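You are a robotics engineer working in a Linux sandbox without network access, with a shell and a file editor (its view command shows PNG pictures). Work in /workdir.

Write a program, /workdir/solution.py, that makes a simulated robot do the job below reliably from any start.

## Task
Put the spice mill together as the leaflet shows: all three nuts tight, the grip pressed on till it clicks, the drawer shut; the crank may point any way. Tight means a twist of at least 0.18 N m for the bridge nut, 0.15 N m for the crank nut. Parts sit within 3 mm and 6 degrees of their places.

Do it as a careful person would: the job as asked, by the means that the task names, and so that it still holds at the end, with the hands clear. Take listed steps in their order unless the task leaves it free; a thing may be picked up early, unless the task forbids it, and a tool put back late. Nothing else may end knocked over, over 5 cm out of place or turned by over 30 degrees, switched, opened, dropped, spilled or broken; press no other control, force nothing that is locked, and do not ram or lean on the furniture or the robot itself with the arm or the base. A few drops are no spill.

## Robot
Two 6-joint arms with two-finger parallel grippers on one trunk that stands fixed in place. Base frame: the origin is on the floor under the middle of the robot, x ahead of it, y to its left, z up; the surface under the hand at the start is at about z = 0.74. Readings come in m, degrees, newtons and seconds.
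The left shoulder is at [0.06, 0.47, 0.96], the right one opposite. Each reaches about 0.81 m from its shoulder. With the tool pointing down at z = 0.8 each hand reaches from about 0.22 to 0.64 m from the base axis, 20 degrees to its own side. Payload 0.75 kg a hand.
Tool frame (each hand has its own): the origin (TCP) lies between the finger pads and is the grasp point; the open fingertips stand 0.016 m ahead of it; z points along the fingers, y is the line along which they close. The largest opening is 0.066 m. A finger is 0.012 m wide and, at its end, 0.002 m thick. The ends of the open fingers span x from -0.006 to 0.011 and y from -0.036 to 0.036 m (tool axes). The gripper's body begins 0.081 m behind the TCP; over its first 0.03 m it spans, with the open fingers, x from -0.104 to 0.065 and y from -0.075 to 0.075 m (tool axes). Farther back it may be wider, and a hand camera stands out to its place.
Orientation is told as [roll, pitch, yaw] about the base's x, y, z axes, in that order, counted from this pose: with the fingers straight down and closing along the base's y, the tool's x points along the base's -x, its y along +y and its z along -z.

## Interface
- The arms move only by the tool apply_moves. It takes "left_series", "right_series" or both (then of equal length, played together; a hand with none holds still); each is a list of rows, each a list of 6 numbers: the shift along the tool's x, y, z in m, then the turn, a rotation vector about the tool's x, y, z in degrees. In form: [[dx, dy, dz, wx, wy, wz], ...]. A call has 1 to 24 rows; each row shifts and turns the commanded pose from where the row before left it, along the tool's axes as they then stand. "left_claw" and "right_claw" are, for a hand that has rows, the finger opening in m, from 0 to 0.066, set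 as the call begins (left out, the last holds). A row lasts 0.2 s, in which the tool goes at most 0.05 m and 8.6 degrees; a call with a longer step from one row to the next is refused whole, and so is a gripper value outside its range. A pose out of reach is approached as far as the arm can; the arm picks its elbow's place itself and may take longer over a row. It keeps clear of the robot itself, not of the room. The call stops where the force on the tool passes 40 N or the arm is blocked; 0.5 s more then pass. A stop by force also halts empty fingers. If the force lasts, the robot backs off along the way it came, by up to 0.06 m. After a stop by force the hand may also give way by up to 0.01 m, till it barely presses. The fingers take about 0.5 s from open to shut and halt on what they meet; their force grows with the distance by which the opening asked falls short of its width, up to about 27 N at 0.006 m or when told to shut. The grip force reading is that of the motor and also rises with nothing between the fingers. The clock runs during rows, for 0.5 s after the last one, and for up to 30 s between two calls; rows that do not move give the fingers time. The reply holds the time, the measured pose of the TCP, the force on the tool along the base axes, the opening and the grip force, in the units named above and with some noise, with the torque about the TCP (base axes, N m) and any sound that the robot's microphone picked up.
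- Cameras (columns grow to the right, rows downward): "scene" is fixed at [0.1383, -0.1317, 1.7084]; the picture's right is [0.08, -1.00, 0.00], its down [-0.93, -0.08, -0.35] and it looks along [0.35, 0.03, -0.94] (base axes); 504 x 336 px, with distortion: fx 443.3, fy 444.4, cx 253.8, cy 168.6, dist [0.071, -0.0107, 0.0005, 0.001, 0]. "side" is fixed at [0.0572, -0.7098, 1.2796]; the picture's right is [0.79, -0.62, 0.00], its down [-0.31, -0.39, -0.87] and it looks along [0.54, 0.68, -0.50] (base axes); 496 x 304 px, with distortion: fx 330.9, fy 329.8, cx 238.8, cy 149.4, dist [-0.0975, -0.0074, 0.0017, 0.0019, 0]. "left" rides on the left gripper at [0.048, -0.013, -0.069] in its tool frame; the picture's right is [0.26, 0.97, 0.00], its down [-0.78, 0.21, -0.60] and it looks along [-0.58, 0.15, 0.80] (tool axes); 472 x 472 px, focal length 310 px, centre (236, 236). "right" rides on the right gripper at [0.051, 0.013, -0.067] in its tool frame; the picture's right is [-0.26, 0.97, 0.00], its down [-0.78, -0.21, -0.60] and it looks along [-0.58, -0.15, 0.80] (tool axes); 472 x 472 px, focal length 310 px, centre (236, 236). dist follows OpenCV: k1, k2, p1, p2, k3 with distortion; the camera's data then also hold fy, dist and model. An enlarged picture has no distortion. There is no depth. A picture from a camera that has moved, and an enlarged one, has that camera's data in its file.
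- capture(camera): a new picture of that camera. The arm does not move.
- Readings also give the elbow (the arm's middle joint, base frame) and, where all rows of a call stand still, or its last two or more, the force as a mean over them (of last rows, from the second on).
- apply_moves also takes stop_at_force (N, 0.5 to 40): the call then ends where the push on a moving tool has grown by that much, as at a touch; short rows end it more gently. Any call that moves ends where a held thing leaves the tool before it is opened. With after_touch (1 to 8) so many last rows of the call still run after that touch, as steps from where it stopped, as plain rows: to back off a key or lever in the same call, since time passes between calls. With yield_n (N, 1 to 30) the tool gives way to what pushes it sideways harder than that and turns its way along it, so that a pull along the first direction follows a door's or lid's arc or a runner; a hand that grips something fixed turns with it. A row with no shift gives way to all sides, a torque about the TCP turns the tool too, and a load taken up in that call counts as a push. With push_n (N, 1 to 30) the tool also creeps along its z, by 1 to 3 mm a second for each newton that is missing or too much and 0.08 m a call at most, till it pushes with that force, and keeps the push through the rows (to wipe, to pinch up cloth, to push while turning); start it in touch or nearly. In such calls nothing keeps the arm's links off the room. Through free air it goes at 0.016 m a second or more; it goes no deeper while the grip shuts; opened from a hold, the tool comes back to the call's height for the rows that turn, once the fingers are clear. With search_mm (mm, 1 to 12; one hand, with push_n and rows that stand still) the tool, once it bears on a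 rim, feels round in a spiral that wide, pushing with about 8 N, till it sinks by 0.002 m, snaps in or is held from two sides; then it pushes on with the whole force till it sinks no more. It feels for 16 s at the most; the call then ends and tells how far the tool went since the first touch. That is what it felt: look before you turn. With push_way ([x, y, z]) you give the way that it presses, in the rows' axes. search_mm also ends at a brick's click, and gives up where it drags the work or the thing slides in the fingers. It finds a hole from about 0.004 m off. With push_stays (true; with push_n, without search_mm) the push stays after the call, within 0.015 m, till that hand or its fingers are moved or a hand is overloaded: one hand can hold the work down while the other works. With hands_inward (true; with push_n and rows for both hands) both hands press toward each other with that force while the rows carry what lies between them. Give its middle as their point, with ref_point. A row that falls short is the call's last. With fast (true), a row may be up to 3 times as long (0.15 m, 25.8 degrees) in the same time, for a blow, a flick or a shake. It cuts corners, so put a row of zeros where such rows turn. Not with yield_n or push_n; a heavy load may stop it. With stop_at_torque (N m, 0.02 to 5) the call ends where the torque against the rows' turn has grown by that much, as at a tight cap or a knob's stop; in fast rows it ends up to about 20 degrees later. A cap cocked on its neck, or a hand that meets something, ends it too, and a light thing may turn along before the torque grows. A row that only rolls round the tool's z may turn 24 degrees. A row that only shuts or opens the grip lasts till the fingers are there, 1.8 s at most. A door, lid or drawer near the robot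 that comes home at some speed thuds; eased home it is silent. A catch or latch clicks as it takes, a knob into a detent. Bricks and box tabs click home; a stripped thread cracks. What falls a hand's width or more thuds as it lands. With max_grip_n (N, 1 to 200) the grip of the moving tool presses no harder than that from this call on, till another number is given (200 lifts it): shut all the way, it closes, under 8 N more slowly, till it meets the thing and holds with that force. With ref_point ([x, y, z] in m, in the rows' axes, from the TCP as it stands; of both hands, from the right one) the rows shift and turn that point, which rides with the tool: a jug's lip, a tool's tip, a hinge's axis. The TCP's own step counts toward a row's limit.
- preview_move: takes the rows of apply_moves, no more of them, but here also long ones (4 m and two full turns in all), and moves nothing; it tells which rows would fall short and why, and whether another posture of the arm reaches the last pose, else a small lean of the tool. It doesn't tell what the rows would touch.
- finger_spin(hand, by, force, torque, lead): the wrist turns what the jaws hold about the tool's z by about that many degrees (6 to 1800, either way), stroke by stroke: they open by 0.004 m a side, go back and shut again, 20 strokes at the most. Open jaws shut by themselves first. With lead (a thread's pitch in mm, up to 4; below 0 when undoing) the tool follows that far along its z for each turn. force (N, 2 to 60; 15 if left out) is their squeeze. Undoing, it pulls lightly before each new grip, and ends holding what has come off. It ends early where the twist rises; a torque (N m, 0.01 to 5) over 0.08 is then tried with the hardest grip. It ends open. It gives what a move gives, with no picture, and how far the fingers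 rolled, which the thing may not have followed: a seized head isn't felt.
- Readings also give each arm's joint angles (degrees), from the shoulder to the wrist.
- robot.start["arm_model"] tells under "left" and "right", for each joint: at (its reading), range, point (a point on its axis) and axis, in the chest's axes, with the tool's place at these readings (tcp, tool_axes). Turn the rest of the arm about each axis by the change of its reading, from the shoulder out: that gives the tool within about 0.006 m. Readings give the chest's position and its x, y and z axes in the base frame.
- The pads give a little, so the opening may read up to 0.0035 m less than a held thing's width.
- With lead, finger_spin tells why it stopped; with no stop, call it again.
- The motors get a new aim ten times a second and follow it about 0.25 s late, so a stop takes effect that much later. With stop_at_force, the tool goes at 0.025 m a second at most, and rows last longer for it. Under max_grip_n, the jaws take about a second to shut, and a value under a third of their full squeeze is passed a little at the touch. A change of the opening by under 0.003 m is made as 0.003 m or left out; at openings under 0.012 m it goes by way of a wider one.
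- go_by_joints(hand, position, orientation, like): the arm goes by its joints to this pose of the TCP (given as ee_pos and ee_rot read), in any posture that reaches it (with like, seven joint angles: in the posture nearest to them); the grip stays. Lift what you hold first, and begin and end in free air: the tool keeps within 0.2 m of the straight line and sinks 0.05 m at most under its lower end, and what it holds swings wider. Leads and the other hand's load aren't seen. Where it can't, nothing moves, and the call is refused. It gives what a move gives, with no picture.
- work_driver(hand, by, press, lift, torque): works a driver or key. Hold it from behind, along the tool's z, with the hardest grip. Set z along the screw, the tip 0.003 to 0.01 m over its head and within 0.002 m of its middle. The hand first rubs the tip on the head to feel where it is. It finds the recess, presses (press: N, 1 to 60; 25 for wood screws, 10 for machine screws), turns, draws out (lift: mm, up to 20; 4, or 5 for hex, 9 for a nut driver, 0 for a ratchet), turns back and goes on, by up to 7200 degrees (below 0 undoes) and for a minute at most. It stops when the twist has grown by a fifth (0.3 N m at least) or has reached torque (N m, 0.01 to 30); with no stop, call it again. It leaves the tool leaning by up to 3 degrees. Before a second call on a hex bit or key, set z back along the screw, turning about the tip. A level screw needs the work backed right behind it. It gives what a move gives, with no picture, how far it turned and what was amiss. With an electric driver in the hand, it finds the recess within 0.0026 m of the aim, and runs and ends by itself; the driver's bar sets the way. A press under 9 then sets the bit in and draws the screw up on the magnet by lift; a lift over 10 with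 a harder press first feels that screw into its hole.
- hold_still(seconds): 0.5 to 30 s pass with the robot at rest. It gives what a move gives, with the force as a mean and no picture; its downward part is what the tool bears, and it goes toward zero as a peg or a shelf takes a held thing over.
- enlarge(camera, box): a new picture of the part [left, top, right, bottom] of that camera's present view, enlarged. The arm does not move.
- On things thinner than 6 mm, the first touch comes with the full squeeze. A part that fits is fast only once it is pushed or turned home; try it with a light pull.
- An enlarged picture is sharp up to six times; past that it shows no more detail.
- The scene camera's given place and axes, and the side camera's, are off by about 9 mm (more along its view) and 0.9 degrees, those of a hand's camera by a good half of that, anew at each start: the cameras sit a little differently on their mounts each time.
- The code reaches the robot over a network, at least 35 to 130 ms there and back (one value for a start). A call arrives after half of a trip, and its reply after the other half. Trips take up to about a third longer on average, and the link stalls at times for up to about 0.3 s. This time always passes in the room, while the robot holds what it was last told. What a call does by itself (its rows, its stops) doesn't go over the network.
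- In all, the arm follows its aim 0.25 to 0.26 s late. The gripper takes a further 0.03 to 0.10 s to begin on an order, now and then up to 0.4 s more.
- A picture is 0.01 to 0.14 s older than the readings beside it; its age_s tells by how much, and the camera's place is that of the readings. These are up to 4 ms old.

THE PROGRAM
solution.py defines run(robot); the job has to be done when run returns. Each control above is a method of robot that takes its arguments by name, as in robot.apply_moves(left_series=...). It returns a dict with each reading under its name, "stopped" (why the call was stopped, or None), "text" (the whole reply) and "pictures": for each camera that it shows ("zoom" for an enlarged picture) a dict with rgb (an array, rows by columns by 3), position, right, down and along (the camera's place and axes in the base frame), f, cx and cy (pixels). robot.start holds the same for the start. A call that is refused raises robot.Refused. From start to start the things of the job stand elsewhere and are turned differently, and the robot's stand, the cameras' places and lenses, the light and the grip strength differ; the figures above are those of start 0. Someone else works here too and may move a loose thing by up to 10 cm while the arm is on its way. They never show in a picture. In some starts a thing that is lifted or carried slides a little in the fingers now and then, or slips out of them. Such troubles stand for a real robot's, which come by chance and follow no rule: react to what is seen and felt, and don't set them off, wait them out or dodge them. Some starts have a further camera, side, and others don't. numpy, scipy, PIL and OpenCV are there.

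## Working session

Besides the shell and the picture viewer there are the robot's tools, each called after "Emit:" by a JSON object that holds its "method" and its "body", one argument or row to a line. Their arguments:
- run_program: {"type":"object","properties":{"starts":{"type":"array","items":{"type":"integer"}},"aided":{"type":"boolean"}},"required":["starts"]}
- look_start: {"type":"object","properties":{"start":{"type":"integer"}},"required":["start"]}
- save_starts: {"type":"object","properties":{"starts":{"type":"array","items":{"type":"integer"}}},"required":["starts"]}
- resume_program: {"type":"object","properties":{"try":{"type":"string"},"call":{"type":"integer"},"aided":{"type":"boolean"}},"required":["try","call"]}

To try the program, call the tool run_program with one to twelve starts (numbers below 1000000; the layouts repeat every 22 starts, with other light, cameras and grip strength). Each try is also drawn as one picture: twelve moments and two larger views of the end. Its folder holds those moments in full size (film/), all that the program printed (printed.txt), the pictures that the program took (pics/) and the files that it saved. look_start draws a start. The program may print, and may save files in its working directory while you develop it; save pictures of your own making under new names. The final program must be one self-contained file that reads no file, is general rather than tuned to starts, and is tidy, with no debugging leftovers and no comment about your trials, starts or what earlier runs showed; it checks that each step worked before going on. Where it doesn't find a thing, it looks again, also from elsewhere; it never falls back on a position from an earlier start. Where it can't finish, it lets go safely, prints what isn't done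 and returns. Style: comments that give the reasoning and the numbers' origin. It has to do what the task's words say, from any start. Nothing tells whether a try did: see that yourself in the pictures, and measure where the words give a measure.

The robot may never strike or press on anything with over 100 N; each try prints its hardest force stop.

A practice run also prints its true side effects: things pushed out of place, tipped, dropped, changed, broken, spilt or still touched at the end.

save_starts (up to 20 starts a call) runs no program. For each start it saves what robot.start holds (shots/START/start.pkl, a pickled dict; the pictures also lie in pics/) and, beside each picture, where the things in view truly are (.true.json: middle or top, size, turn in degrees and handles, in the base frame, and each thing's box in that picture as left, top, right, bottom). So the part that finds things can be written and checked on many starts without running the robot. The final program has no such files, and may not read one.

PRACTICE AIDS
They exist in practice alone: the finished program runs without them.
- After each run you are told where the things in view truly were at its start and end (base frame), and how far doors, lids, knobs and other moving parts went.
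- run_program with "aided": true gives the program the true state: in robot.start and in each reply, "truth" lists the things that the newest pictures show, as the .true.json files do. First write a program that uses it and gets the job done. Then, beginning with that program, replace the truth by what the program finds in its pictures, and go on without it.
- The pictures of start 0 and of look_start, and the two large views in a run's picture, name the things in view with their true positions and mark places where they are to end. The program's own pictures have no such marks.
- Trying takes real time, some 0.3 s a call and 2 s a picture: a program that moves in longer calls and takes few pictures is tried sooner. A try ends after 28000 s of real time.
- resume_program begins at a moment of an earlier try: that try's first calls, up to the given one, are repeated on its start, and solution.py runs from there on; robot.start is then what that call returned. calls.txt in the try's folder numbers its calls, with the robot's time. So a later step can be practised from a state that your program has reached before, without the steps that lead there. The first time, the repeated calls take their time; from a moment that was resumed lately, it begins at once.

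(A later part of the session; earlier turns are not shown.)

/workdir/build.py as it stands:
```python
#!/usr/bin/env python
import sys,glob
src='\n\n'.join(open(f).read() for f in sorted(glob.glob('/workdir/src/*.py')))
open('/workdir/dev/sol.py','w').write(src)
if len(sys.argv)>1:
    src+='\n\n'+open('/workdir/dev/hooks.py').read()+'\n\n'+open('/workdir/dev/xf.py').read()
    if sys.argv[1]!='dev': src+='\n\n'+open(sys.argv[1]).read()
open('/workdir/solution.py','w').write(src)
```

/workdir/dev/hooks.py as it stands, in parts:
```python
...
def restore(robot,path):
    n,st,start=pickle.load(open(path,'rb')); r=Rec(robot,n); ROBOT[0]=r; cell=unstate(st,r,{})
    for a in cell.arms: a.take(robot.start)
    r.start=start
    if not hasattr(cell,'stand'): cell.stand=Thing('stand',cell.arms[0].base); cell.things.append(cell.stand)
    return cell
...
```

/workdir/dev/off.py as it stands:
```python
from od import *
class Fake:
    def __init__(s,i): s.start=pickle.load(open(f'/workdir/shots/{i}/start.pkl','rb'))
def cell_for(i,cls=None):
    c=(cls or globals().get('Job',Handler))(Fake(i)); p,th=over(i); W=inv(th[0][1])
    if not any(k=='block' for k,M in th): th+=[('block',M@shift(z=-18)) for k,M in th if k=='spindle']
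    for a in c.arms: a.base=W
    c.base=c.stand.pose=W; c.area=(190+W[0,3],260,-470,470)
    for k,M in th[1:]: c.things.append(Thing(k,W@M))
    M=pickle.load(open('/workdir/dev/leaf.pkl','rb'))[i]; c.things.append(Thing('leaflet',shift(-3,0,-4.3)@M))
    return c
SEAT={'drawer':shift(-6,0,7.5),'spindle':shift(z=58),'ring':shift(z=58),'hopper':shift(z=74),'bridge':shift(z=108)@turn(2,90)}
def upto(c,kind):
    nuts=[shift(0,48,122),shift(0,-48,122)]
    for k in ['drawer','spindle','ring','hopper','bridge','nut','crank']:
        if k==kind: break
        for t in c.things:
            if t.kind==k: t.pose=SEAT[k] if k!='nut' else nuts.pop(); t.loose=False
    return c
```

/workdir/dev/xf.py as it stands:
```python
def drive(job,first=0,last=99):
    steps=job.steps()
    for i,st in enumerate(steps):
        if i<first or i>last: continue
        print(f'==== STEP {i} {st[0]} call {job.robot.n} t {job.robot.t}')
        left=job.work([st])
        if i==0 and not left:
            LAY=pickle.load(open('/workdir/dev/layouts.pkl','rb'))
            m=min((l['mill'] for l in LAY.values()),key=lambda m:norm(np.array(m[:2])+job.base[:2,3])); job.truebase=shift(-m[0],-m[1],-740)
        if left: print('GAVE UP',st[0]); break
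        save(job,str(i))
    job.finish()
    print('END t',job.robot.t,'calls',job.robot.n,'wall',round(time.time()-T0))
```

```bash
cd /workdir; cat src/75_clear.py; cat dev/pl0.py; ./build.py dev; cd dev; time python pl0.py 2>&1 | tail -40
```

```text
# ---------------------------------------------------------------------------------------------------------------
# Parts that are in the way, have fallen over, or lie where no hand can take them
# ---------------------------------------------------------------------------------------------------------------

SHOVE = 54          # the longest push between two looks: a pushed part soon veers off


def pushed(thing, start, direction, radius):
    """The poses of a part, each 2 mm, as a round peg goes against it in a straight line.

    The part slides and turns as the table's friction, spread evenly under it, lets it; the peg slips along it
    where it would have to push more than 25 degrees off the edge's normal.
    """
    hull = cv2.convexHull(np.float32(apply(thing.pose, thing.shape.points)[:, :2]))[:, 0]
    edge = level(np.vstack([np.linspace(a, b, int(norm(b - a)) + 2)[1:] for a, b in zip(hull, np.roll(hull, 1, 0))]), 0)
    spread, M = 0.5 * ((edge - edge.mean(0)) ** 2).sum(1).mean(), np.eye(4)
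    for step in count():
        peg, points = start + 2 * step * direction, apply(M, edge)
        contact, middle = points[norm(points - peg, axis=1).argmin()], points.mean(0)
        if norm(contact - peg) < radius:
            lever = np.cross((0, 0, 1), contact - middle)
            give, normal = np.eye(3) + np.outer(lever, lever) / spread, (contact - peg) / norm(contact - peg)
            angle = np.clip(wrap(heading(np.linalg.solve(give, direction)) - heading(normal)), -25, 25)
            force = apply(turn(2, angle), normal)
            force *= (radius - norm(contact - peg)) / max(normal @ give @ force, 0.5)
            M = shift(*middle + force) @ turn(2, np.degrees(lever @ force / spread)) @ shift(*-middle) @ M
        yield M @ thing.pose


class Porter(Handler):
    def within_reach(self, kind, M, room, limit=np.inf):
        return any(effort(hold) < limit for hold in self.takes(kind, M, room, rough_grasps(kind)))

    def leave_on_table(self, thing, takes):
        """One of some holds, and a hold that leaves the part on a free patch, as near to its first rest as can be."""
        kind, room = thing.kind, self.room(thing)
        for more in (0, 25, 40, 55, 70, 90):
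            pitch = RESTS[kind][0][0]
            pitch = abs(pitch - more)
            sides = {(pitch, 0), (-pitch, 0), (0, pitch), (0, -pitch)} if len(spins(kind)) < 3 else [(pitch, 0)]
            legs = [(take, hold_on_table(take.arm, take.grasp, kind, M, room, 0.75 if more else 0.3))
                    for tilts in sides for M in self.free_places(thing, tilts, takes[0].arm, *self.arms, spots=4)
                    for take in takes]
            best = min(legs, key=lambda leg: effort(*leg), default=None)
            if best and effort(*best) < np.inf:
                return best

    def put_aside(self, thing):
        """Moves a part to a free patch; tells whether there was a way to."""
        def awkward(take):
            # A hand tilts by some 55 degrees; a grasp farther than that from the part's top can't set it upright.
            return effort(take) + max(125 - slant(take.grasp.pose), 0) / 10 * (RESTS[thing.kind][0][0] == 0)

        takes = feasible(self.takes(thing.kind, thing.pose, self.room(thing), rough_grasps(thing.kind)))
        leg = takes and self.leave_on_table(thing, sorted(takes, key=awkward)[:5])
        if leg:
            self.carry(thing, *leg)
        return bool(leg)

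    def carry(self, thing, take, leave):
        print('CARRY', thing.kind, take.arm.side, round(take.cost, 1), round(leave.cost, 1), to_vector(take.grasp.pose), to_vector(leave.pose))
        self.pick(thing, take)
        self.set_down(leave)

    def put_down(self, arm):
        """Empties a hand."""
        thing, held = arm.held
        grasp = Grasp(inv(held), arm.hold.grasp.width, arm.hold.grasp.opening, 0)
        leg = self.leave_on_table(thing, [Hold(0, arm, grasp, None)])
        if leg is None:
            raise Trouble(f'there is no place to put the {thing.kind} down')
        self.set_down(leg[1])

    def pushes(self, thing, arms):
        """The straight pushes that one of the arms can give a part: length, hold, direction, the part's poses.

        The peg is the shut fingertips, or the cone of the held spindle, which reaches behind the mill and farther out.
        """
        held = arms[0].held
        if held:
            radius, tool = 13 if thing.middle[2] > 9 else 7, inv(held[1])
            styles = [shift(z=16) @ turn(1, -a) @ turn(2, -heading(tool[:2, 2])) @ tool for a in (0, 12, 24, 36)]
        else:
            radius, styles = 5, [lean((0, 0, 7), 0, tilt) @ shift(z=-16) for tilt in (10, 25, 40, 50, 57)]
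        room, part = self.room(thing, *held[:1] if held else ()), Room([thing])
        middle = thing.middle * (1, 1, 0)
        for angle in range(0, 360, 15):
            along, across = turn(2, angle)[:3, :2].T
            half = abs((apply(thing.pose, thing.shape.points) - middle) @ across).max()
            for aside in (0, -0.75 * half, 0.75 * half) if half > 25 else (0,):
                start = middle + aside * across
                while part.distance(start[None] + (0, 0, 8)) < radius + 9:
                    start = start - 2 * along
                hold = self.hold_for_pushing(start, along * SHOVE, radius, styles, room, arms, part)
                if hold.cost < np.inf:
                    poses = list(islice(pushed(thing, start, along, radius), 100))
                    for length in (24, 38, SHOVE, 80, 110, 140, 170, 198):
                        end = self.hold_for_pushing(start + along * length, 0 * along, radius, styles, room, arms, Room([]))
                        if end.cost == np.inf or any(room.distance(apply(M, thing.shape.points)) < 1
                                                     for M in poses[length // 2:max(length // 2 - 16, 8):-4]):
                            break
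                        yield length, hold, along, poses

    def plan_push(self, thing, goal_room, arms):
        """The shortest push after which a hand can take a part, or else one that brings it nearer and into the open."""
        def remoteness(M):
            p = apply(M, thing.shape.middle)
            return min(abs(norm((p - arm.shoulder)[:2]) - 450) for arm in self.arms) - goal_room.distance(p[None], 60)

        pushes = sorted(self.pushes(thing, arms), key=lambda push: push[0] + 25 * push[1].cost)
        for length, hold, along, poses in pushes:
            if any(effort(take) < 2.5 for take in self.takes(thing.kind, poses[length // 2], goal_room, grasps_for(thing.kind))):
                break
        else:
            gains = [remoteness(thing.pose) - remoteness(poses[length // 2]) - length / 8 for length, _, _, poses in pushes]
            if max(gains, default=0) <= 0:
                return None
            length, hold, along, poses = pushes[np.argmax(gains)]
        return hold, along * min(length, SHOVE), poses[min(length, SHOVE) // 2]

    def hold_for_pushing(self, start, way, radius, styles, room, arms, part):
        pegs = np.array([start + way * k + (0, 0, z) for k in (0, 0.5, 1) for z in (12, 30)])
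        holds = [Hold(np.inf, None, None, None)]
        for arm in arms if room.distance(pegs) > radius + 3 else ():
            opening = arm.width if arm.held else 0
            tools = [shift(*start) @ turn(2, heading(start - arm.shoulder) + aside) @ style
                     for style in styles for aside in (0, -12, 12, -25, 25, -40, 40, -65, 65, -90, 90)]
            options = [(P, [P, shift(*way) @ P, shift(*way / 2) @ P, shift(z=35) @ P]) for P in tools
                       if arm.margin(P) > 0 and part.clearance(P, opening) > 2.5]
            holds.append(easiest(arm, None, room, opening, options))
        return min(holds, key=lambda hold: hold.cost)

    def nudge(self, thing, goal_room, arms):
        """Pushes a part toward a place where a hand can take it; tells whether there was a way to."""
        push = self.plan_push(thing, goal_room, arms)
        if push:
            self.shove(thing, *push)
        return bool(push)

    def shove(self, thing, hold, way, expected):
        arm, before = hold.arm, thing.middle
        print('SHOVE', thing.kind, arm.side, round(hold.cost, 1), to_vector(hold.pose), way, to_vector(expected))
        self.park(self.other(arm))
        self.travel(arm, shift(z=45) @ hold.pose, OPEN)
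        arm.line(shift(z=35) @ hold.pose, 6)
        P = shift(*apply(self.see_lying(arm, thing, 4), thing.shape.middle) - before) @ hold.pose
        if not arm.held:
            arm.jaws(0)
        self.lower(arm, P, feel=0, step=6)
        # Where the shoulder has to rise on the way, its friction is taken up first, or the peg would drag.
        for _ in range(6 if (arm.joints_for(shift(*way) @ P) - arm.joints)[1] < -0.3 else 0):
            if (arm.pose - P)[2, 3] < 2:
                arm.line(shift(z=3.5) @ arm.pose, 3)
        for share in np.linspace(0, 1, int(norm(way) / 5) + 1)[1:]:
            arm.line(shift(*way * share) @ P, 2.5)
            print('    shove', gap(shift(*way * share) @ P, arm.pose), arm.force)
            if norm(gap(shift(*way * share) @ P, arm.pose)[:2]) > 8:
                break
        arm.line(shift(*-6 * way / norm(way)) @ arm.pose, 3)
        self.lift(arm, 35)
        thing.pose, self.begun = expected, True
        self.inspect(thing)

    def free(self, thing):
        """Does one thing that makes a part easier to take: moves it, moves a neighbour, or pushes it."""
        neighbours = [t for t in self.movable() if t is not thing and norm(t.middle - thing.middle) < 160]
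        if not (self.put_aside(thing)
                or any(self.within_reach(thing.kind, thing.pose, self.room(thing, t)) and self.put_aside(t)
                       for t in neighbours)
                or self.nudge(thing, self.room(thing), self.arms)):
            raise Trouble(f'no hand can get at the {thing.kind}', thing)

    def movable(self):
        """The parts that may be put elsewhere for the time being."""
        return [t for t in self.things if t.loose and t.kind not in ('block', 'spindle')]

    def stranded(self):
        """The parts that no hand could take once the mill is built up."""
        room = Room([t for t in self.things if not t.loose or t.kind == 'block'] + [Thing('assembly', np.eye(4))])
        return [t for t in self.movable() if not self.within_reach(t.kind, t.pose, room, 3.5)]

    def bring_near(self, arms):
        """Moves or pushes the stranded parts, as far as there is a way to."""
        for thing in self.stranded():
            for _ in range(7):
                room = self.room(thing, *self.loose('spindle')) + Room([Thing('assembly', np.eye(4))])
                if not ((arms[0].held is None and self.put_aside(thing)) or self.nudge(thing, room, arms)):
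                    break
                if thing not in self.stranded():
                    break

    def fetch(self, kind, leave):
        """Gets a part into a hand that can bring it to the mill; gives the hold for that."""
        for arm in self.arms:
            if arm.held:
                thing, old = arm.held[0], arm.hold
                # After a failure the same grasp gets one more try; more for the spindle, which can't stand on the table.
                if thing.kind == kind and old.failures < (4 if kind == 'spindle' else 1):
                    hold = leave(arm, old.grasp, self.room(thing))
                    old.failures += 1
                    if hold.cost < np.inf:
                        return hold
                self.put_down(arm)
        for _ in range(8):
            plans = [(*self.plan(thing, leave), thing) for thing in self.loose(kind)]
            cost, legs, thing = min(plans, key=lambda plan: plan[0])
            if cost < np.inf:
                break
            self.free(thing)
        else:
            raise Trouble(f'no way was found to bring the {kind} to the mill')
        print('PLAN', thing.kind, *[f'{a.arm.side} {a.cost:.1f} {b.cost:.1f} {a.grasp.pose[:3, 3]} {180 - slant(a.grasp.pose):.0f} {to_vector(b.pose)}' for a, b in legs])
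        take, hold = legs[-1]
        if len(legs) > 1:
            self.carry(thing, *legs[0])
            take.pose = shift(*(thing.pose - legs[0][1].pose)[:2, 3]) @ take.pose
        self.pick(thing, take)
        return hold
from off import *
import io,contextlib,time
class Stop(Exception): pass
class Dry(Job):
    def travel(s,*a,**k): raise Stop()
    def park(s,arm): raise Stop()
    def insert(s,*a): raise Stop()
    def clear(s,*a): raise Stop()
    def inspect(s,t,*a): t.sure=True
    def survey(s,*a): pass
    def pick(s,thing,hold):
        thing.pose=hold.pose; hold.arm.held=thing,inv(hold.grasp.pose); hold.arm.hold=hold; hold.arm.width=hold.grasp.width
        s.line+=f' {thing.kind[:3]}:{hold.arm.side[0].upper()}{180-slant(hold.grasp.pose):.0f}:{hold.cost:.1f}'
    def set_down(s,hold):
        t=hold.arm.held[0]; t.pose=hold.pose; hold.arm.held=None; s.line+=f'>({t.middle[0]:.0f},{t.middle[1]:.0f})'
        if abs(slant(hold.pose)-RESTS[t.kind][0][0])>1:
            s.line+=f'~{slant(hold.pose):.0f}'; r=min(RESTS[t.kind],key=lambda r:abs(slant(resting(t.kind,*r))-slant(hold.pose))); t.pose=shift(*t.middle[:2])@turn(2,heading(hold.pose[:2,1])-90)@resting(t.kind,*r)
    def shove(s,t,hold,way,exp):
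        s.line+=f' PUSH {t.kind}{hold.arm.side[0].upper()}{180-slant(hold.pose):.0f}:{hold.cost:.1f}({t.middle[0]:.0f},{t.middle[1]:.0f})'; t.pose=exp; s.line+=f'>({t.middle[0]:.0f},{t.middle[1]:.0f})'
    def fetch(s,kind,leave):
        s.h=h=super().fetch(kind,leave); s.line+=f',{h.cost:.1f}'+(f'/{h.stroke}' if h.stroke else ''); return h
def dry(i,prep=None,steps=range(1,13)):
    c=cell_for(i,Dry); c.line=f'{i:2d} '; t0=time.time(); nuts=list(NUT_SEATS)
    if prep: prep(c)
    for n,(name,step) in enumerate(c.steps()):
        if n in (9,) or n not in steps: continue
        try:
            with contextlib.redirect_stdout(io.StringIO()): step()
        except Trouble as e:
            c.line+=' XX '+str(e); kind=[0,'drawer',0,'spindle','ring','hopper','bridge','nut','nut',0,'crank','cap','grip'][n]; t=[t for t in c.things if t.kind==kind and t.loose][0]; h=None
        except Stop as e:
            if n==2: continue
            h=c.h; t=h.arm.held[0]; h.arm.held=None
        t.loose=False; t.pose=nuts.pop(0) if t.kind=='nut' else CAP_SEAT if t.kind=='cap' else SEAT.get(t.kind) if t.kind in SEAT else h.pose if h else CRANK_SEAT@turn(2,165)
        if t.kind=='crank': c.team=h.team if h else c.teamwork(t.pose); c.line+=f'@{heading(t.pose[:2,0]):.0f}'
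        c.line+='|'
    print(c.line,f'{time.time()-t0:.0f}s',flush=True)
if __name__=='__main__':
    from multiprocessing import Pool
    Pool(2).map(dry,list(map(int,sys.argv[1:])) or range(20),1)
 0  dra:L20:0.4>(-165,175) dra:R20:0.2,0.3| spi:R30:0.2,0.0| rin:R30:1.3,1.0| hop:R14:0.6,0.8| bri:R10:0.2,0.8| nut:R20:0.0,2.3/78| nut:R20:0.2,0.6/144| cra:R10:0.7,0.3@165| cap:R20:0.5,0.5/144| gri:R70:0.1,0.4| 27s
 2  cap:R20:0.2>(-240,75) dra:L20:0.3>(-240,175) dra:R30:0.3,0.3| spi:L52:0.5,1.2| rin:R30:0.0,1.5| hop:L53:1.0,1.2| bri:R45:1.7,1.8| nut:L45:0.7,4.0/48| nut:R38:0.9,1.4/108| cra:R38:1.2,1.0@165| cap:R30:0.4,2.7/72| gri:R60:0.5,0.6| 16s
 3  dra:L20:0.4>(-265,125) dra:R20:0.2,0.2| spi:R30:0.1,0.1| rin:R30:0.4,1.1| hop:R14:0.9,1.1| bri:R30:0.9,1.8| nut:R52:1.7,5.6/36| nut:R20:0.2,1.7/102| cra:R38:0.8,1.0@150| cap:R30:0.4,1.6/108| gri:R40:0.3,0.0| 14s
 1  dra:L20:0.5,0.3| PUSH bridgeR40:1.0(-251,-159)>(-246,-132) spi:L30:0.2,0.4 PUSH gripL42:0.4(76,-16)>(80,-56) PUSH gripL42:1.3(80,-56)>(78,-98) PUSH gripL42:1.5(78,-98)>(63,-118)| rin:L20:0.3,0.8| hop:L14:0.7,0.9| bri:R45:0.9,0.5| nut:L20:0.1,1.3/138| nut:R38:0.6,1.1/126| cra:R24:1.1>(-190,0) cra:R30:0.4,0.5@-150| cap:L30:0.5,1.3/132| gri:R70:1.3,0.6| 70s
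 4  dra:R30:0.5,0.9| PUSH bridgeR25:0.2(53,-180)>(49,-175) spi:L45:0.5,0.6| rin:L52:0.6,1.6| hop:L40:0.9,0.9| bri:R52:2.4,2.1| nut:R20:0.0>(-265,25) nut:L45:0.6,2.0/84| nut:R38:0.6,1.8/96| cra:L38:0.6,0.7@120| cap:R45:0.6,3.3/54| gri:R50:0.4,0.2| 24s
 5  cra:L20:0.3>(-215,25) dra:R30:1.0,1.2| spi:L30:0.1,0.3| rin:L30:0.6,1.1| hop:L17:0.6,1.1| bri:R45:0.7,1.8| nut:L20:0.3,1.7/102| nut:R45:0.6,1.4/108| cra:L30:1.2,0.6@180| cap:R10:0.0>(-215,-25) cap:L30:0.5,2.2/84| gri:R35:0.7,0.6| 24s
 7  dra:L10:0.3,1.6| spi:L30:0.4,0.3| rin:L30:0.2,1.1| hop:L17:0.7,1.1| bri:L38:0.6,1.5| nut:L30:0.1,1.6/114| nut:R30:0.4,2.1/84| cra:R30:0.5,0.7@-150| cap:L30:0.5,2.2/84| gri:R40:0.4,0.0| 21s
 8  gri:R96:0.4>(-265,25) dra:R30:0.1,0.9| spi:L45:0.5,0.6| rin:L52:0.6,1.6| hop:L40:0.9,0.9| bri:R20:0.0>(-65,-325) bri:R52:1.6,2.1| nut:R20:0.3>(-190,25) nut:L45:0.6,2.1/84| nut:R38:0.6,1.8/96| cra:L38:0.6,0.7@120| cap:R45:0.6,3.3/54| gri:L40:0.4,0.0| 19s
 6  dra:L10:0.7,1.1| PUSH bridgeR25:1.0(-205,-167)>(-202,-154) spi:L20:0.0,0.0| rin:L20:0.0,0.7| hop:L14:0.6,0.8| bri:R45:1.2,1.3| nut:L20:0.3,0.7/144| nut:R30:0.4,1.3/144| cra:R30:0.6,0.4@-165| cap:R30:0.4>(-140,-25) cap:L20:0.6,0.8/144| gri:L120:1.0>(-140,-25) gri:R40:0.5,0.2| 77s
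 9  dra:L20:0.5,0.2| spi:L20:0.0,0.2| rin:L20:0.5,1.0| hop:L14:0.6,1.0| bri:R10:0.0>(-165,-100) bri:L30:0.4,1.3| nut:L30:0.4,1.5/126| nut:R45:0.6,2.4/84| cra:R45:0.6,0.7@-150| cap:R20:0.1>(-165,-75) cap:L30:0.4,1.2/120| gri:L80:0.2,0.7| 22s
10  rin:R20:0.0>(-240,50) dra:L20:0.4>(-165,0) dra:R30:0.4,0.9| PUSH bridgeR25:0.1(76,-211)>(73,-202) spi:L45:0.4,0.6| rin:R45:0.6,1.3| hop:L40:1.0,0.9| bri:R52:2.4,2.2| nut:L45:0.6,2.1/84| nut:R38:0.5,1.8/96| cra:R30:0.6,1.5@-120| cap:R20:0.5>(-265,25) cap:L45:0.6,4.2/48| gri:R70:0.4,0.6| 27s
11  gri:R84:0.3>(-215,25) dra:L20:0.4>(-165,175) dra:R30:0.1,0.4| spi:R30:0.4,0.1| rin:R20:0.0,1.0| hop:L40:0.9,0.9| bri:R10:0.1>(-40,-300) bri:R30:0.5,1.4| nut:L45:0.6,2.0/84| nut:R30:0.6,1.4/120| cra:R30:0.6,0.6@165| cap:R30:0.4,1.5/120| gri:L40:0.4,0.1| 29s
13  dra:R20:0.9,0.2| spi:L52:0.5,2.0| rin:L20:0.0>(-215,125) rin:R20:0.0,0.8| hop:L53:1.0,1.3| bri:R20:0.2,1.2| nut:R20:0.2,4.5/42| nut:R10:0.1,1.0/144| cra:R10:0.8,0.8@165| cap:R20:0.0,1.1/144| gri:R40:0.4,0.3| 21s
12  dra:L20:0.4>(-15,325) dra:L20:0.6,0.4| spi:L30:0.3,0.5 PUSH gripL66:2.6(97,-9)>(111,10) PUSH gripL54:1.3(111,10)>(79,35) PUSH gripL54:0.5(79,35)>(76,77) PUSH gripL42:0.4(76,77)>(84,118)| rin:L30:0.6,1.1| hop:L14:0.7,1.4| bri:L30:0.2,1.5| nut:R20:0.0>(-215,-25) nut:L20:0.0,1.8/108| nut:R45:0.6,1.4/108| cra:L20:0.6,1.4@180| cap:R30:0.9>(-215,-25) cap:L30:0.5,2.1/84| gri:L45:0.0,0.5| 41s
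15  dra:R30:0.3,0.9| spi:L45:0.4,0.7| rin:L52:0.6,1.6| hop:L40:0.9,0.9| bri:R10:0.5>(-215,-125) bri:R52:1.6,2.3| nut:R20:0.0>(-265,25) nut:L45:0.6,2.1/84| nut:R38:0.5,1.8/96| cra:L38:0.6,0.7@135| cap:R45:0.5,4.4/42| gri:R90:0.2,0.9| 15s
14  dra:L20:0.5,0.3| spi:L30:0.4,0.4 PUSH gripL42:0.4(143,-69)>(107,-92) PUSH gripL42:1.1(107,-92)>(80,-96)| rin:L20:0.0,0.8| hop:L14:0.6,0.8| bri:R45:1.2,1.8| nut:R20:0.3>(-140,-75) nut:L20:0.0,0.8/144| nut:R45:0.6,1.5/108| cra:L20:0.5,2.8@-120| cap:R20:0.5>(-165,-75) cap:L30:0.5,2.0/90| gri:R40:1.8,0.0| 39s
16  dra:R30:0.5,1.2| spi:L30:0.0,0.2| rin:L30:0.5,1.0| hop:L14:0.6,1.3| bri:R45:0.7,1.7| nut:L30:0.5,1.4/114| nut:R45:0.6,1.4/108| cra:R30:0.5,0.7@-150| cap:R20:0.1>(-215,-25) cap:L30:0.5,2.1/96| gri:R40:1.6,0.0| 22s
18  gri:R48:0.1>(-240,25) dra:L20:0.3>(-215,125) dra:R30:0.4,0.9| spi:L45:0.5,0.6| rin:L52:0.6,1.5| hop:L40:0.9,0.9| bri:R45:2.7,1.2| nut:R10:0.3>(-265,-50) nut:L38:0.5,2.5/72| nut:R38:0.6,1.8/96| cra:R20:0.2>(-165,-50) cra:L38:0.5,0.7@120| cap:R45:0.6,3.3/54| gri:L70:0.4,0.7| 21s
17  dra:L10:1.1,1.1| PUSH crankR40:0.6(-253,-137)>(-245,-125) spi:L20:0.2,0.1| rin:L20:0.0,0.8| hop:L14:0.7,0.8| bri:R45:0.6,1.9| nut:L30:0.1,0.9/144| nut:R38:0.5,1.7/96| cra:R38:0.6,0.6@-150| cap:R20:0.5>(-165,-75) cap:L20:0.0,0.8/144| gri:R40:0.4,0.1| 56s
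19  dra:L10:1.2,1.1| spi:L20:0.0,0.0| rin:L10:0.3,0.6| hop:L14:0.5,0.8| bri:R20:1.5,1.4| nut:R20:0.0>(-140,-25) nut:L20:0.2,0.8/144| nut:R30:0.6,1.0/138| cra:R20:0.3,0.5@-150| cap:L30:0.7,0.7/144| gri:R40:0.3,0.2| 41s
real	5m25.335s
user	10m21.388s
sys	0m0.216s
```

```bash
cd /workdir; cat > dev/x13.py <<'E'
def run(robot):
    job=restore(robot,'/workdir/runs/037_start16/ck_6.pkl'); drive(job,7,12)
E
./build.py dev/x13.py
```

```text
(no output)
```

Emit:
{"method": "resume_program", "body": {
  "try": "037_start16",
  "call": 406,
  "aided": true
}}

```text
start 16: the program ran to its end; ended at 2231 s after 1063 calls; force stops 1, the hardest at 40 N; side effects: none; picture: runs/040_start16/film.png
truly, at the start (base frame, m): spice drawer middle [0.392, -0.102, 0.756], turned 46.0 degrees; burr spindle middle [0.624, 0.225, 0.805], turned -71.0 degrees; ring burr middle [0.429, 0.21, 0.753], turned -149.0 degrees; copper hopper middle [0.396, 0.306, 0.757], turned -83.0 degrees; mill bridge middle [0.582, -0.13, 0.747], turned 59.0 degrees; mill crank middle [0.496, -0.291, 0.752], turned -116.0 degrees; bridge nut middle [0.334, 0.127, 0.748], turned -143.0 degrees; bridge nut middle [0.5, -0.137, 0.748], turned -68.0 degrees; crank nut middle [0.571, -0.289, 0.749], turned 66.0 degrees; crank grip middle [0.651, -0.144, 0.752], turned 167.0 degrees
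truly, at the end (base frame, m): spice drawer middle [0.52, 0.03, 0.764], turned -91.0 degrees; burr spindle middle [0.537, 0.03, 0.846], turned -173.0 degrees; ring burr middle [0.536, 0.03, 0.811], turned 104.0 degrees; copper hopper middle [0.536, 0.031, 0.831], turned -153.0 degrees; mill bridge middle [0.536, 0.03, 0.855], turned 90.0 degrees; mill crank middle [0.507, 0.047, 0.896], turned 149.0 degrees; bridge nut middle [0.537, 0.078, 0.87], turned -128.0 degrees; bridge nut middle [0.537, -0.018, 0.87], turned -35.0 degrees; crank nut middle [0.537, 0.03, 0.905], turned 80.0 degrees; crank grip middle [0.299, 0.005, 0.752], turned 109.0 degrees; drip dish middle [0.337, 0.59, 0.748], turned -90.0 degrees; steel infuser middle [0.447, 0.56, 0.763], turned -90.0 degrees; small oak shelf middle [0.439, 0.71, 0.747], turned -90.0 degrees; tank lid middle [0.322, 0.77, 0.753], turned -90.0 degrees; cacao vial middle [0.527, -0.67, 0.784], turned -69.0 degrees; water tank middle [0.577, 0.64, 0.791], turned -90.0 degrees
 -0.08]
   see 1415 grip 0.98 n226 d [ 0.   -0.02 -0.   -0.01 -0.02 -0.14]
    sink [-0.38 -0.74  1.71  0.23  0.04 -0.36] 0 [ 0.4 -0.5  0.8]
    sink [ 0.68  0.28 -1.59 -0.12 -0.18  0.06] 0 [-0.2 -0.1  1.7]
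    sink [ 2.05 -0.96 19.01 -0.41 -0.46  0.35] 4.0 [ 1.5 -1.4  0.4]
    sink [-0.61  0.4  14.    0.28 -0.01 -0.31] 2.0 [ 0.5 -0.1  0.5]
    sink [-0.85 -0.92 14.17 -0.45  0.03 -0.28] 5.2 [ 1.6 -2.4 -0.4]
    sink [-0.67 -1.64 14.56 -0.71 -0.13 -0.36] 8.6 [ 1.6 -1.4  1.1]
    sink [-0.78 -1.46 12.76 -0.79 -0.19 -0.36] 9.8 [-0.1 -0.1  0.2]
    sink [-1.09 -1.07 10.45 -0.79 -0.19 -0.37] 10.4 [ 0.  -0.4  0.3]
    sink [-1.8  -1.1   8.35 -0.86 -0.26 -0.38] 11.3 [ 1.1 -0.6  1.7]
    sink [-1.52 -0.92  6.73 -1.06 -0.34 -0.46] 12.7 [-0.2 -0.6  0.9]
    sink [-1.93 -0.44  1.94 -0.87 -0.25 -0.4 ] 10.9 [1.3 0.2 0.5]
    sink [-2.14 -0.66  0.83 -0.94 -0.32 -0.4 ] 12.3 [0.6 0.7 1.2]
  LEFT grip 15.5 0.8 [-2.14 -0.66  0.83 -0.94 -0.32 -0.4 ]
    press [ 1.07  0.33 -6.    0.47  0.16  0.2 ] [-0.8  0.7  0.8] 
    press [ 0.27 -0.59 -6.    0.14  0.15 -0.04] [-2.4  1.6  0.5] 
    press [ 0.47 -0.85 -6.   -0.17 -0.1  -0.03] [-0.4  1.3  0.9] 
    press [-0.45  0.34 -6.    0.1   0.05 -0.05] [ 0.7 -1.4  0.9] 
    press [-0.58  0.56 -6.    0.21  0.15 -0.04] [0.5 0.3 1.6] 
    press [-0.07 -0.03 -6.    0.06  0.01 -0.09] [-1.1  0.9  0.2] 
    press [ 0.58 -0.08 -6.   -0.01 -0.06  0.17] [-1.1  0.5  1.1] 
    press [-0.05 -0.25 -6.   -0.05 -0.16 -0.15] [-0.6 -0.2  1.4] 
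    press [-0.23  0.62 -6.    0.03 -0.03 -0.02] [0.3 0.3 0.8] 
    press [ 0.23  0.52 -6.    0.09 -0.03  0.17] [1.2 0.  1.3] 
    press [-0.65 -0.17 -6.    0.05  0.24 -0.07] [-1.5  2.5 -0.1] 
    press [ 0.45 -0.28 -6.   -0.16 -0.12  0.03] [-0.8 -0.1  0.3] 
    press [ 0.28  0.38 -6.    0.1  -0.03  0.09] [-2.6  1.9  3.4] 
    press [ 0.29  0.65 -6.    0.1  -0.04  0.09] [-5.5  3.3  7.8] 
    pull [-1.72  2.58 -1.77  0.97  0.58 -0.19] [ 1.4 -2.3  0.3]
    pull [-2.37  4.52  3.26  1.19  1.21  0.38] [ 0.6 -0.1 -2. ]
    pull [-1.82  4.48 15.68  1.05  1.06  0.4 ] [ 0.9 -1.2 -2. ]
Trying to press the grip on: the grip did not click.
GAVE UP press the grip on
   see 1459 grip 0.97 n227 d [ 0.04  0.   -0.03 -0.09 -0.07 -0.09]
    sink [-0.73 -0.72 11.65 -0.21 -0.   -0.14] 0 [ 0.8 -0.8  1.1]
    sink [ 0.26 -0.24  9.15 -0.32 -0.09  0.07] 1.5 [ 0.2 -1.3  0.9]
    sink [-1.5   2.67  1.84  0.51  0.44  0.04] 0 [-1.3  2.  -0.4]
    sink [ 0.57  0.16  0.04  0.39  0.15 -0.04] 0.5 [-1.8  1.9  3.6]
END t 2230.6 calls 1469 wall 4273
```

```bash
cd /workdir; grep -E "====|Trying|GAVE|PLAN|CARRY|SHOVE|inspect|SEATED|LEFT|HEIGHT|CHECK|first turn|pull|CRANK|TEAMS|  !" runs/040_start16/printed.txt | cut -c1-200
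```

```text
==== STEP 7 run the first bridge nut down call 406 t 0
PLAN nut left 0.4 1.8 [-3.08  0.   19.46] 20 [  0.    48.   122.     0.     0.     8.57]
  LEFT nut 8 5.1 [ 0.59 -0.46  5.13 -0.42 -0.5  -0.  ]
    first turn [-0.21  0.38 -0.17] [-5.6  3.6 11.1]
    pull [-0.3   0.12  0.2  -0.    0.22 -0.03] [-0.5 -0.3  2.2]
    pull [-0.79  0.63  0.49 -0.09  0.48  0.01] [ 10.8  -8.5 -13.2]
  HEIGHT nut 0 5.73 0.92 [0.53 0.12 7.07] False 102 0
  HEIGHT nut 4 4.6 0.94 [ 0.36 -0.1   5.76] False 102 0.0
  HEIGHT nut 8 3.47 0.94 [ 0.39 -0.    4.5 ] False 102 0.0
  HEIGHT nut 12 2.34 0.95 [ 0.43 -0.12  3.29] False 101 0.0
  HEIGHT nut 16 1.21 0.93 [ 0.31 -0.06  1.92] False 102 0.0
CHECKPOINT 7 call 516 t 704.1 wall 1252
==== STEP 8 tighten the second bridge nut call 516 t 704.1
PLAN nut right 0.5 1.9 [-5.54  0.   18.09] 38 [  0.   -48.   122.     0.     0.    91.02]
   ! 561 {'stopped': 'stopped in row 22 (right hand): the force on the tool passed its limit at 40 N (the readings are from after the stop); the commanded pose
  LEFT nut 8 4.7 [-0.81 -0.02  4.69  1.7  -1.18 -0.57]
    first turn [ 0.61  0.62 -0.41] [-6.6 -8.  10.6]
    pull [-0.24 -0.23  0.16 -0.1  -0.02 -0.35] [-0.2 -0.3  2.3]
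    pull [-1.32 -0.94  0.81 -0.71  0.28 -0.41] [ 11.1  10.4 -14.4]
  HEIGHT nut 0 5.74 0.89 [-0.07 -0.49  6.2 ] False 96 0
  HEIGHT nut 4 4.68 0.92 [-0.04 -0.48  5.18] False 96 0.0
  HEIGHT nut 8 3.62 0.92 [-0.12 -0.58  4.02] False 96 0.0
  HEIGHT nut 12 2.55 0.94 [-0.11 -0.46  3.06] False 96 0.0
  HEIGHT nut 16 1.49 0.9 [-0.05 -0.47  1.89] False 96 0.0
  HEIGHT nut 20 0.42 0.91 [-0.12 -0.4   0.8 ] False 96 191.60079412946828
   ! 666 {'stopped': 'stopped in row 11 (right hand): the torque grew by the amount asked; the commanded pose is now the measured one', 'stopped in row 11 (rig
  HEIGHT nut 23 -0.25 0.88 [-0.04 -0.48  0.11] True 52 479.02015672646917
   ! 670 {'stopped': 'stopped in row 8 (right hand): the torque grew by the amount asked; the commanded pose is now the measured one', 'stopped in row 8 (right
  HEIGHT nut 24 -0.31 0.91 [-0.03 -0.49  0.15] True 22 531.2250521085474
CHECKPOINT 8 call 675 t 1017.1 wall 1865
==== STEP 9 tighten the first bridge nut call 675 t 1017.1
  HEIGHT nut 0 -0.31 0.95 [-1.06 -0.58  2.21] False 113 0
   ! 690 {'stopped': 'stopped in row 19 (left hand): the torque grew by the amount asked; the commanded pose is now the measured one', 'stopped in row 19 (left
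  HEIGHT nut 1 -0.62 0.94 [-0.87 -0.61  1.89] True 108 113.3237388357815
   ! 696 {'stopped': 'stopped in row 9 (left hand): the torque grew by the amount asked; the commanded pose is now the measured one', 'stopped in row 9 (left h
  HEIGHT nut 2 -0.71 0.95 [-1.   -0.57  1.94] True 33 221.58926810178485
CHECKPOINT 9 call 702 t 1070.3 wall 1971
==== STEP 10 put the crank on call 702 t 1070.3
  TEAMS [(105, inf), (120, np.float64(4.4)), (135, inf), (150, np.float64(4.6)), (165, np.float64(4.9)), (180, np.float64(3.1)), (-165, np.float64(3.1)), (-150, np.float64(3.3)), (-135, np.float64(4.1
PLAN crank right 0.5 0.8 [30.5  -0.   18.29] 30 [   0.    0.  144.   -0.   -0. -150.]
  LEFT crank 19.5 -0.4 [-0.55 -0.57 -0.37  0.44 -0.32  0.25]
  SEATED crank 0.85 151 [-0.48 -0.06  1.17 -0.27 -0.27  0.65]
CHECKPOINT 10 call 739 t 1135.5 wall 2103
==== STEP 11 tighten the crank nut call 739 t 1135.5
PLAN cap right 0.1 0.0 [-3.08  0.   19.46] 20 [-215.  -25.    0.    0.    0.   60.] left 0.5 2.3 [-4.5   0.   18.79] 30 [  0.    0.  156.    0.    0.   -0.7]
CARRY cap right 0.1 0.0 [ -3.08   0.    19.46   0.   160.     0.  ] [-215.  -25.    0.    0.    0.   60.]
  CRANK 0.85 [   0.36    0.04  144.57    7.11    1.63 -149.24]
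  LEFT cap 7.5 5.0 [ 0.03 -0.65  4.95 -0.35 -0.42 -0.48]
    first turn [ 0.13 -0.19  0.04] [-4.1  2.3  7.2]
  HEIGHT cap 0 5.78 0.93 [-0.12 -0.16  6.48] False 84 0
  HEIGHT cap 4 4.85 0.92 [-0.04 -0.21  7.1 ] False 84 0.0
  HEIGHT cap 8 3.91 0.9 [-0.19 -0.03  4.82] False 84 0.0
  HEIGHT cap 12 2.98 0.9 [-0.08 -0.19  4.09] False 84 0.0
  HEIGHT cap 16 2.05 0.91 [-0.65 -0.37  3.36] False 84 0.0
  HEIGHT cap 20 1.12 0.95 [-0.51 -0.42  2.75] False 84 0.0
  HEIGHT cap 24 0.19 0.79 [-0.12 -0.38  1.6 ] False 84 250.97369449392278
  HEIGHT cap 28 -0.74 0.86 [-0.21 -0.46  0.8 ] False 84 586.5704254859975
   ! 965 {'stopped': 'stopped in row 9 (left hand): the torque grew by the amount asked; the commanded pose is now the measured one', 'stopped in row 9 (left h
  HEIGHT cap 31 -1.3 0.9 [ 0.02 -0.58  0.93] True 32 837.1678217576527
   ! 969 {'stopped': 'stopped in row 6 (left hand): the torque grew by the amount asked; the commanded pose is now the measured one', 'stopped in row 6 (left h
  HEIGHT cap 32 -1.32 0.98 [-0.08 -0.16  0.98] True 7 868.6802019338575
  CRANK 0.29 [  -0.03   -0.02  144.58    0.75    0.17 -150.08]
CHECKPOINT 11 call 982 t 1603.1 wall 2995
==== STEP 12 press the grip on call 982 t 1603.1
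PLAN grip right 1.1 1.7 [-7.79  0.   18.  ] 120 [-60.67 -34.91 153.7    0.     0.    79.92]
  LEFT grip 15.5 0.5 [-0.39 -0.03  0.53 -0.27  0.36  0.12]
   ! 1035 {'right hand out of reach, approached as far as the arm can': 'row 4 (row 4: joint 2 at its end (1 is at the shoulder); short by 0.004 m and 0.0 degre
   ! 1036 {'right hand out of reach, approached as far as the arm can': 'row 3 (row 3: joint 2 at its end (1 is at the shoulder); short by 0.003 m and 0.0 degre
   ! 1037 {'right hand out of reach, approached as far as the arm can': 'row 3 (row 3: joint 2 at its end (1 is at the shoulder); short by 0.004 m and 0.0 degre
   ! 1038 {'right hand out of reach, approached as far as the arm can': 'row 3 (row 3: joint 2 at its end (1 is at the shoulder); short by 0.004 m and 0.0 degre
   ! 1039 {'right hand out of reach, approached as far as the arm can': 'row 3 (row 3: joint 2 at its end (1 is at the shoulder); short by 0.004 m and 0.0 degre
   ! 1040 {'right hand out of reach, approached as far as the arm can': 'row 3 (row 3: joint 2 at its end (1 is at the shoulder); short by 0.004 m and 0.0 degre
    pull [-2.25 -1.62 -2.11 -0.47  0.7  -0.03] [ 2.7  1.5 -3.2]
    pull [-3.39 -2.38  3.37 -0.72  0.96  0.02] [ 2.3  1.6 -3.8]
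    pull [-3.55 -2.48 13.86 -0.64  0.84  0.08] [ 2.3  2.  -3. ]
Trying to press the grip on: the grip did not click.
  LEFT grip 15.5 -0.0 [ 0.26 -0.21 -0.04 -0.32  0.56 -0.01]
    pull [-1.69 -1.16 -2.58 -0.21  0.36  0.02] [ 1.6  2.2 -2.2]
    pull [-1.82 -1.38  6.1  -0.2   0.51  0.1 ] [ 2.5  1.1 -3.4]
Trying to press the grip on: the grip did not click.
PLAN grip left 0.4 0.0 [-5.79  0.   29.39] 40 [-60.67 -34.91 153.7    0.     0.   -50.08]
  LEFT grip 15.5 1.1 [ 0.58 -0.02  1.11 -0.58 -0.45  0.18]
    pull [1.16 4.64 0.15 0.82 0.87 0.77] [-0.9 -0.7  0.1]
    pull [2.72 8.58 3.56 1.21 1.33 1.13] [ 0.5 -0.2 -1.4]
    pull [ 3.06  8.55 14.18  1.29  1.4   1.16] [ 0.2 -0.1 -1.7]
Trying to press the grip on: the grip did not click.
  LEFT grip 15.5 1.0 [ 0.61 -0.43  1.02  0.16  0.16  0.19]
    pull [-2.26  2.35  1.14  0.52  1.35  0.86] [ 1.3 -0.6 -0.9]
    pull [-3.92  4.    4.86  0.75  2.12  1.3 ] [-0.1 -0.6 -1.9]
Trying to press the grip on: the grip did not click.
PLAN grip left 0.4 0.0 [-5.79  0.   29.39] 40 [-60.67 -34.91 153.7    0.     0.   -50.08]
  LEFT grip 15.5 1.2 [ 0.51  1.15  1.19 -0.3  -0.77 -0.17]
    pull [ 0.95  5.03 -1.17  0.56  1.23  0.92] [ 0.1 -0.1 -2.3]
    pull [0.3  6.08 7.65 0.64 1.28 0.94] [-0.3  0.  -2.1]
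Trying to press the grip on: the grip did not click.
  LEFT grip 15.5 -0.5 [-1.09  0.54 -0.52 -0.45 -0.4  -0.1 ]
    pull [ 0.76  4.44 -1.27  0.66  1.1   0.75] [ 0.4  0.1 -1.8]
    pull [0.3  5.18 7.36 0.79 1.1  0.83] [ 0.9 -0.8 -2. ]
Trying to press the grip on: the grip did not click.
PLAN grip left 0.4 0.0 [-5.79  0.   29.39] 40 [-60.67 -34.91 153.7    0.     0.   -50.08]
  LEFT grip 15.5 0.7 [-1.3  -2.67  0.75 -0.37  0.12 -0.57]
    pull [1.59 5.25 0.13 0.69 0.73 0.46] [ 1.5 -0.8 -1.3]
    pull [1.53 5.39 9.95 0.58 0.84 0.65] [-0.1 -0.8 -2.6]
Trying to press the grip on: the grip did not click.
  LEFT grip 15.5 0.8 [-2.14 -0.66  0.83 -0.94 -0.32 -0.4 ]
    pull [-1.72  2.58 -1.77  0.97  0.58 -0.19] [ 1.4 -2.3  0.3]
    pull [-2.37  4.52  3.26  1.19  1.21  0.38] [ 0.6 -0.1 -2. ]
    pull [-1.82  4.48 15.68  1.05  1.06  0.4 ] [ 0.9 -1.2 -2. ]
Trying to press the grip on: the grip did not click.
GAVE UP press the grip on
```

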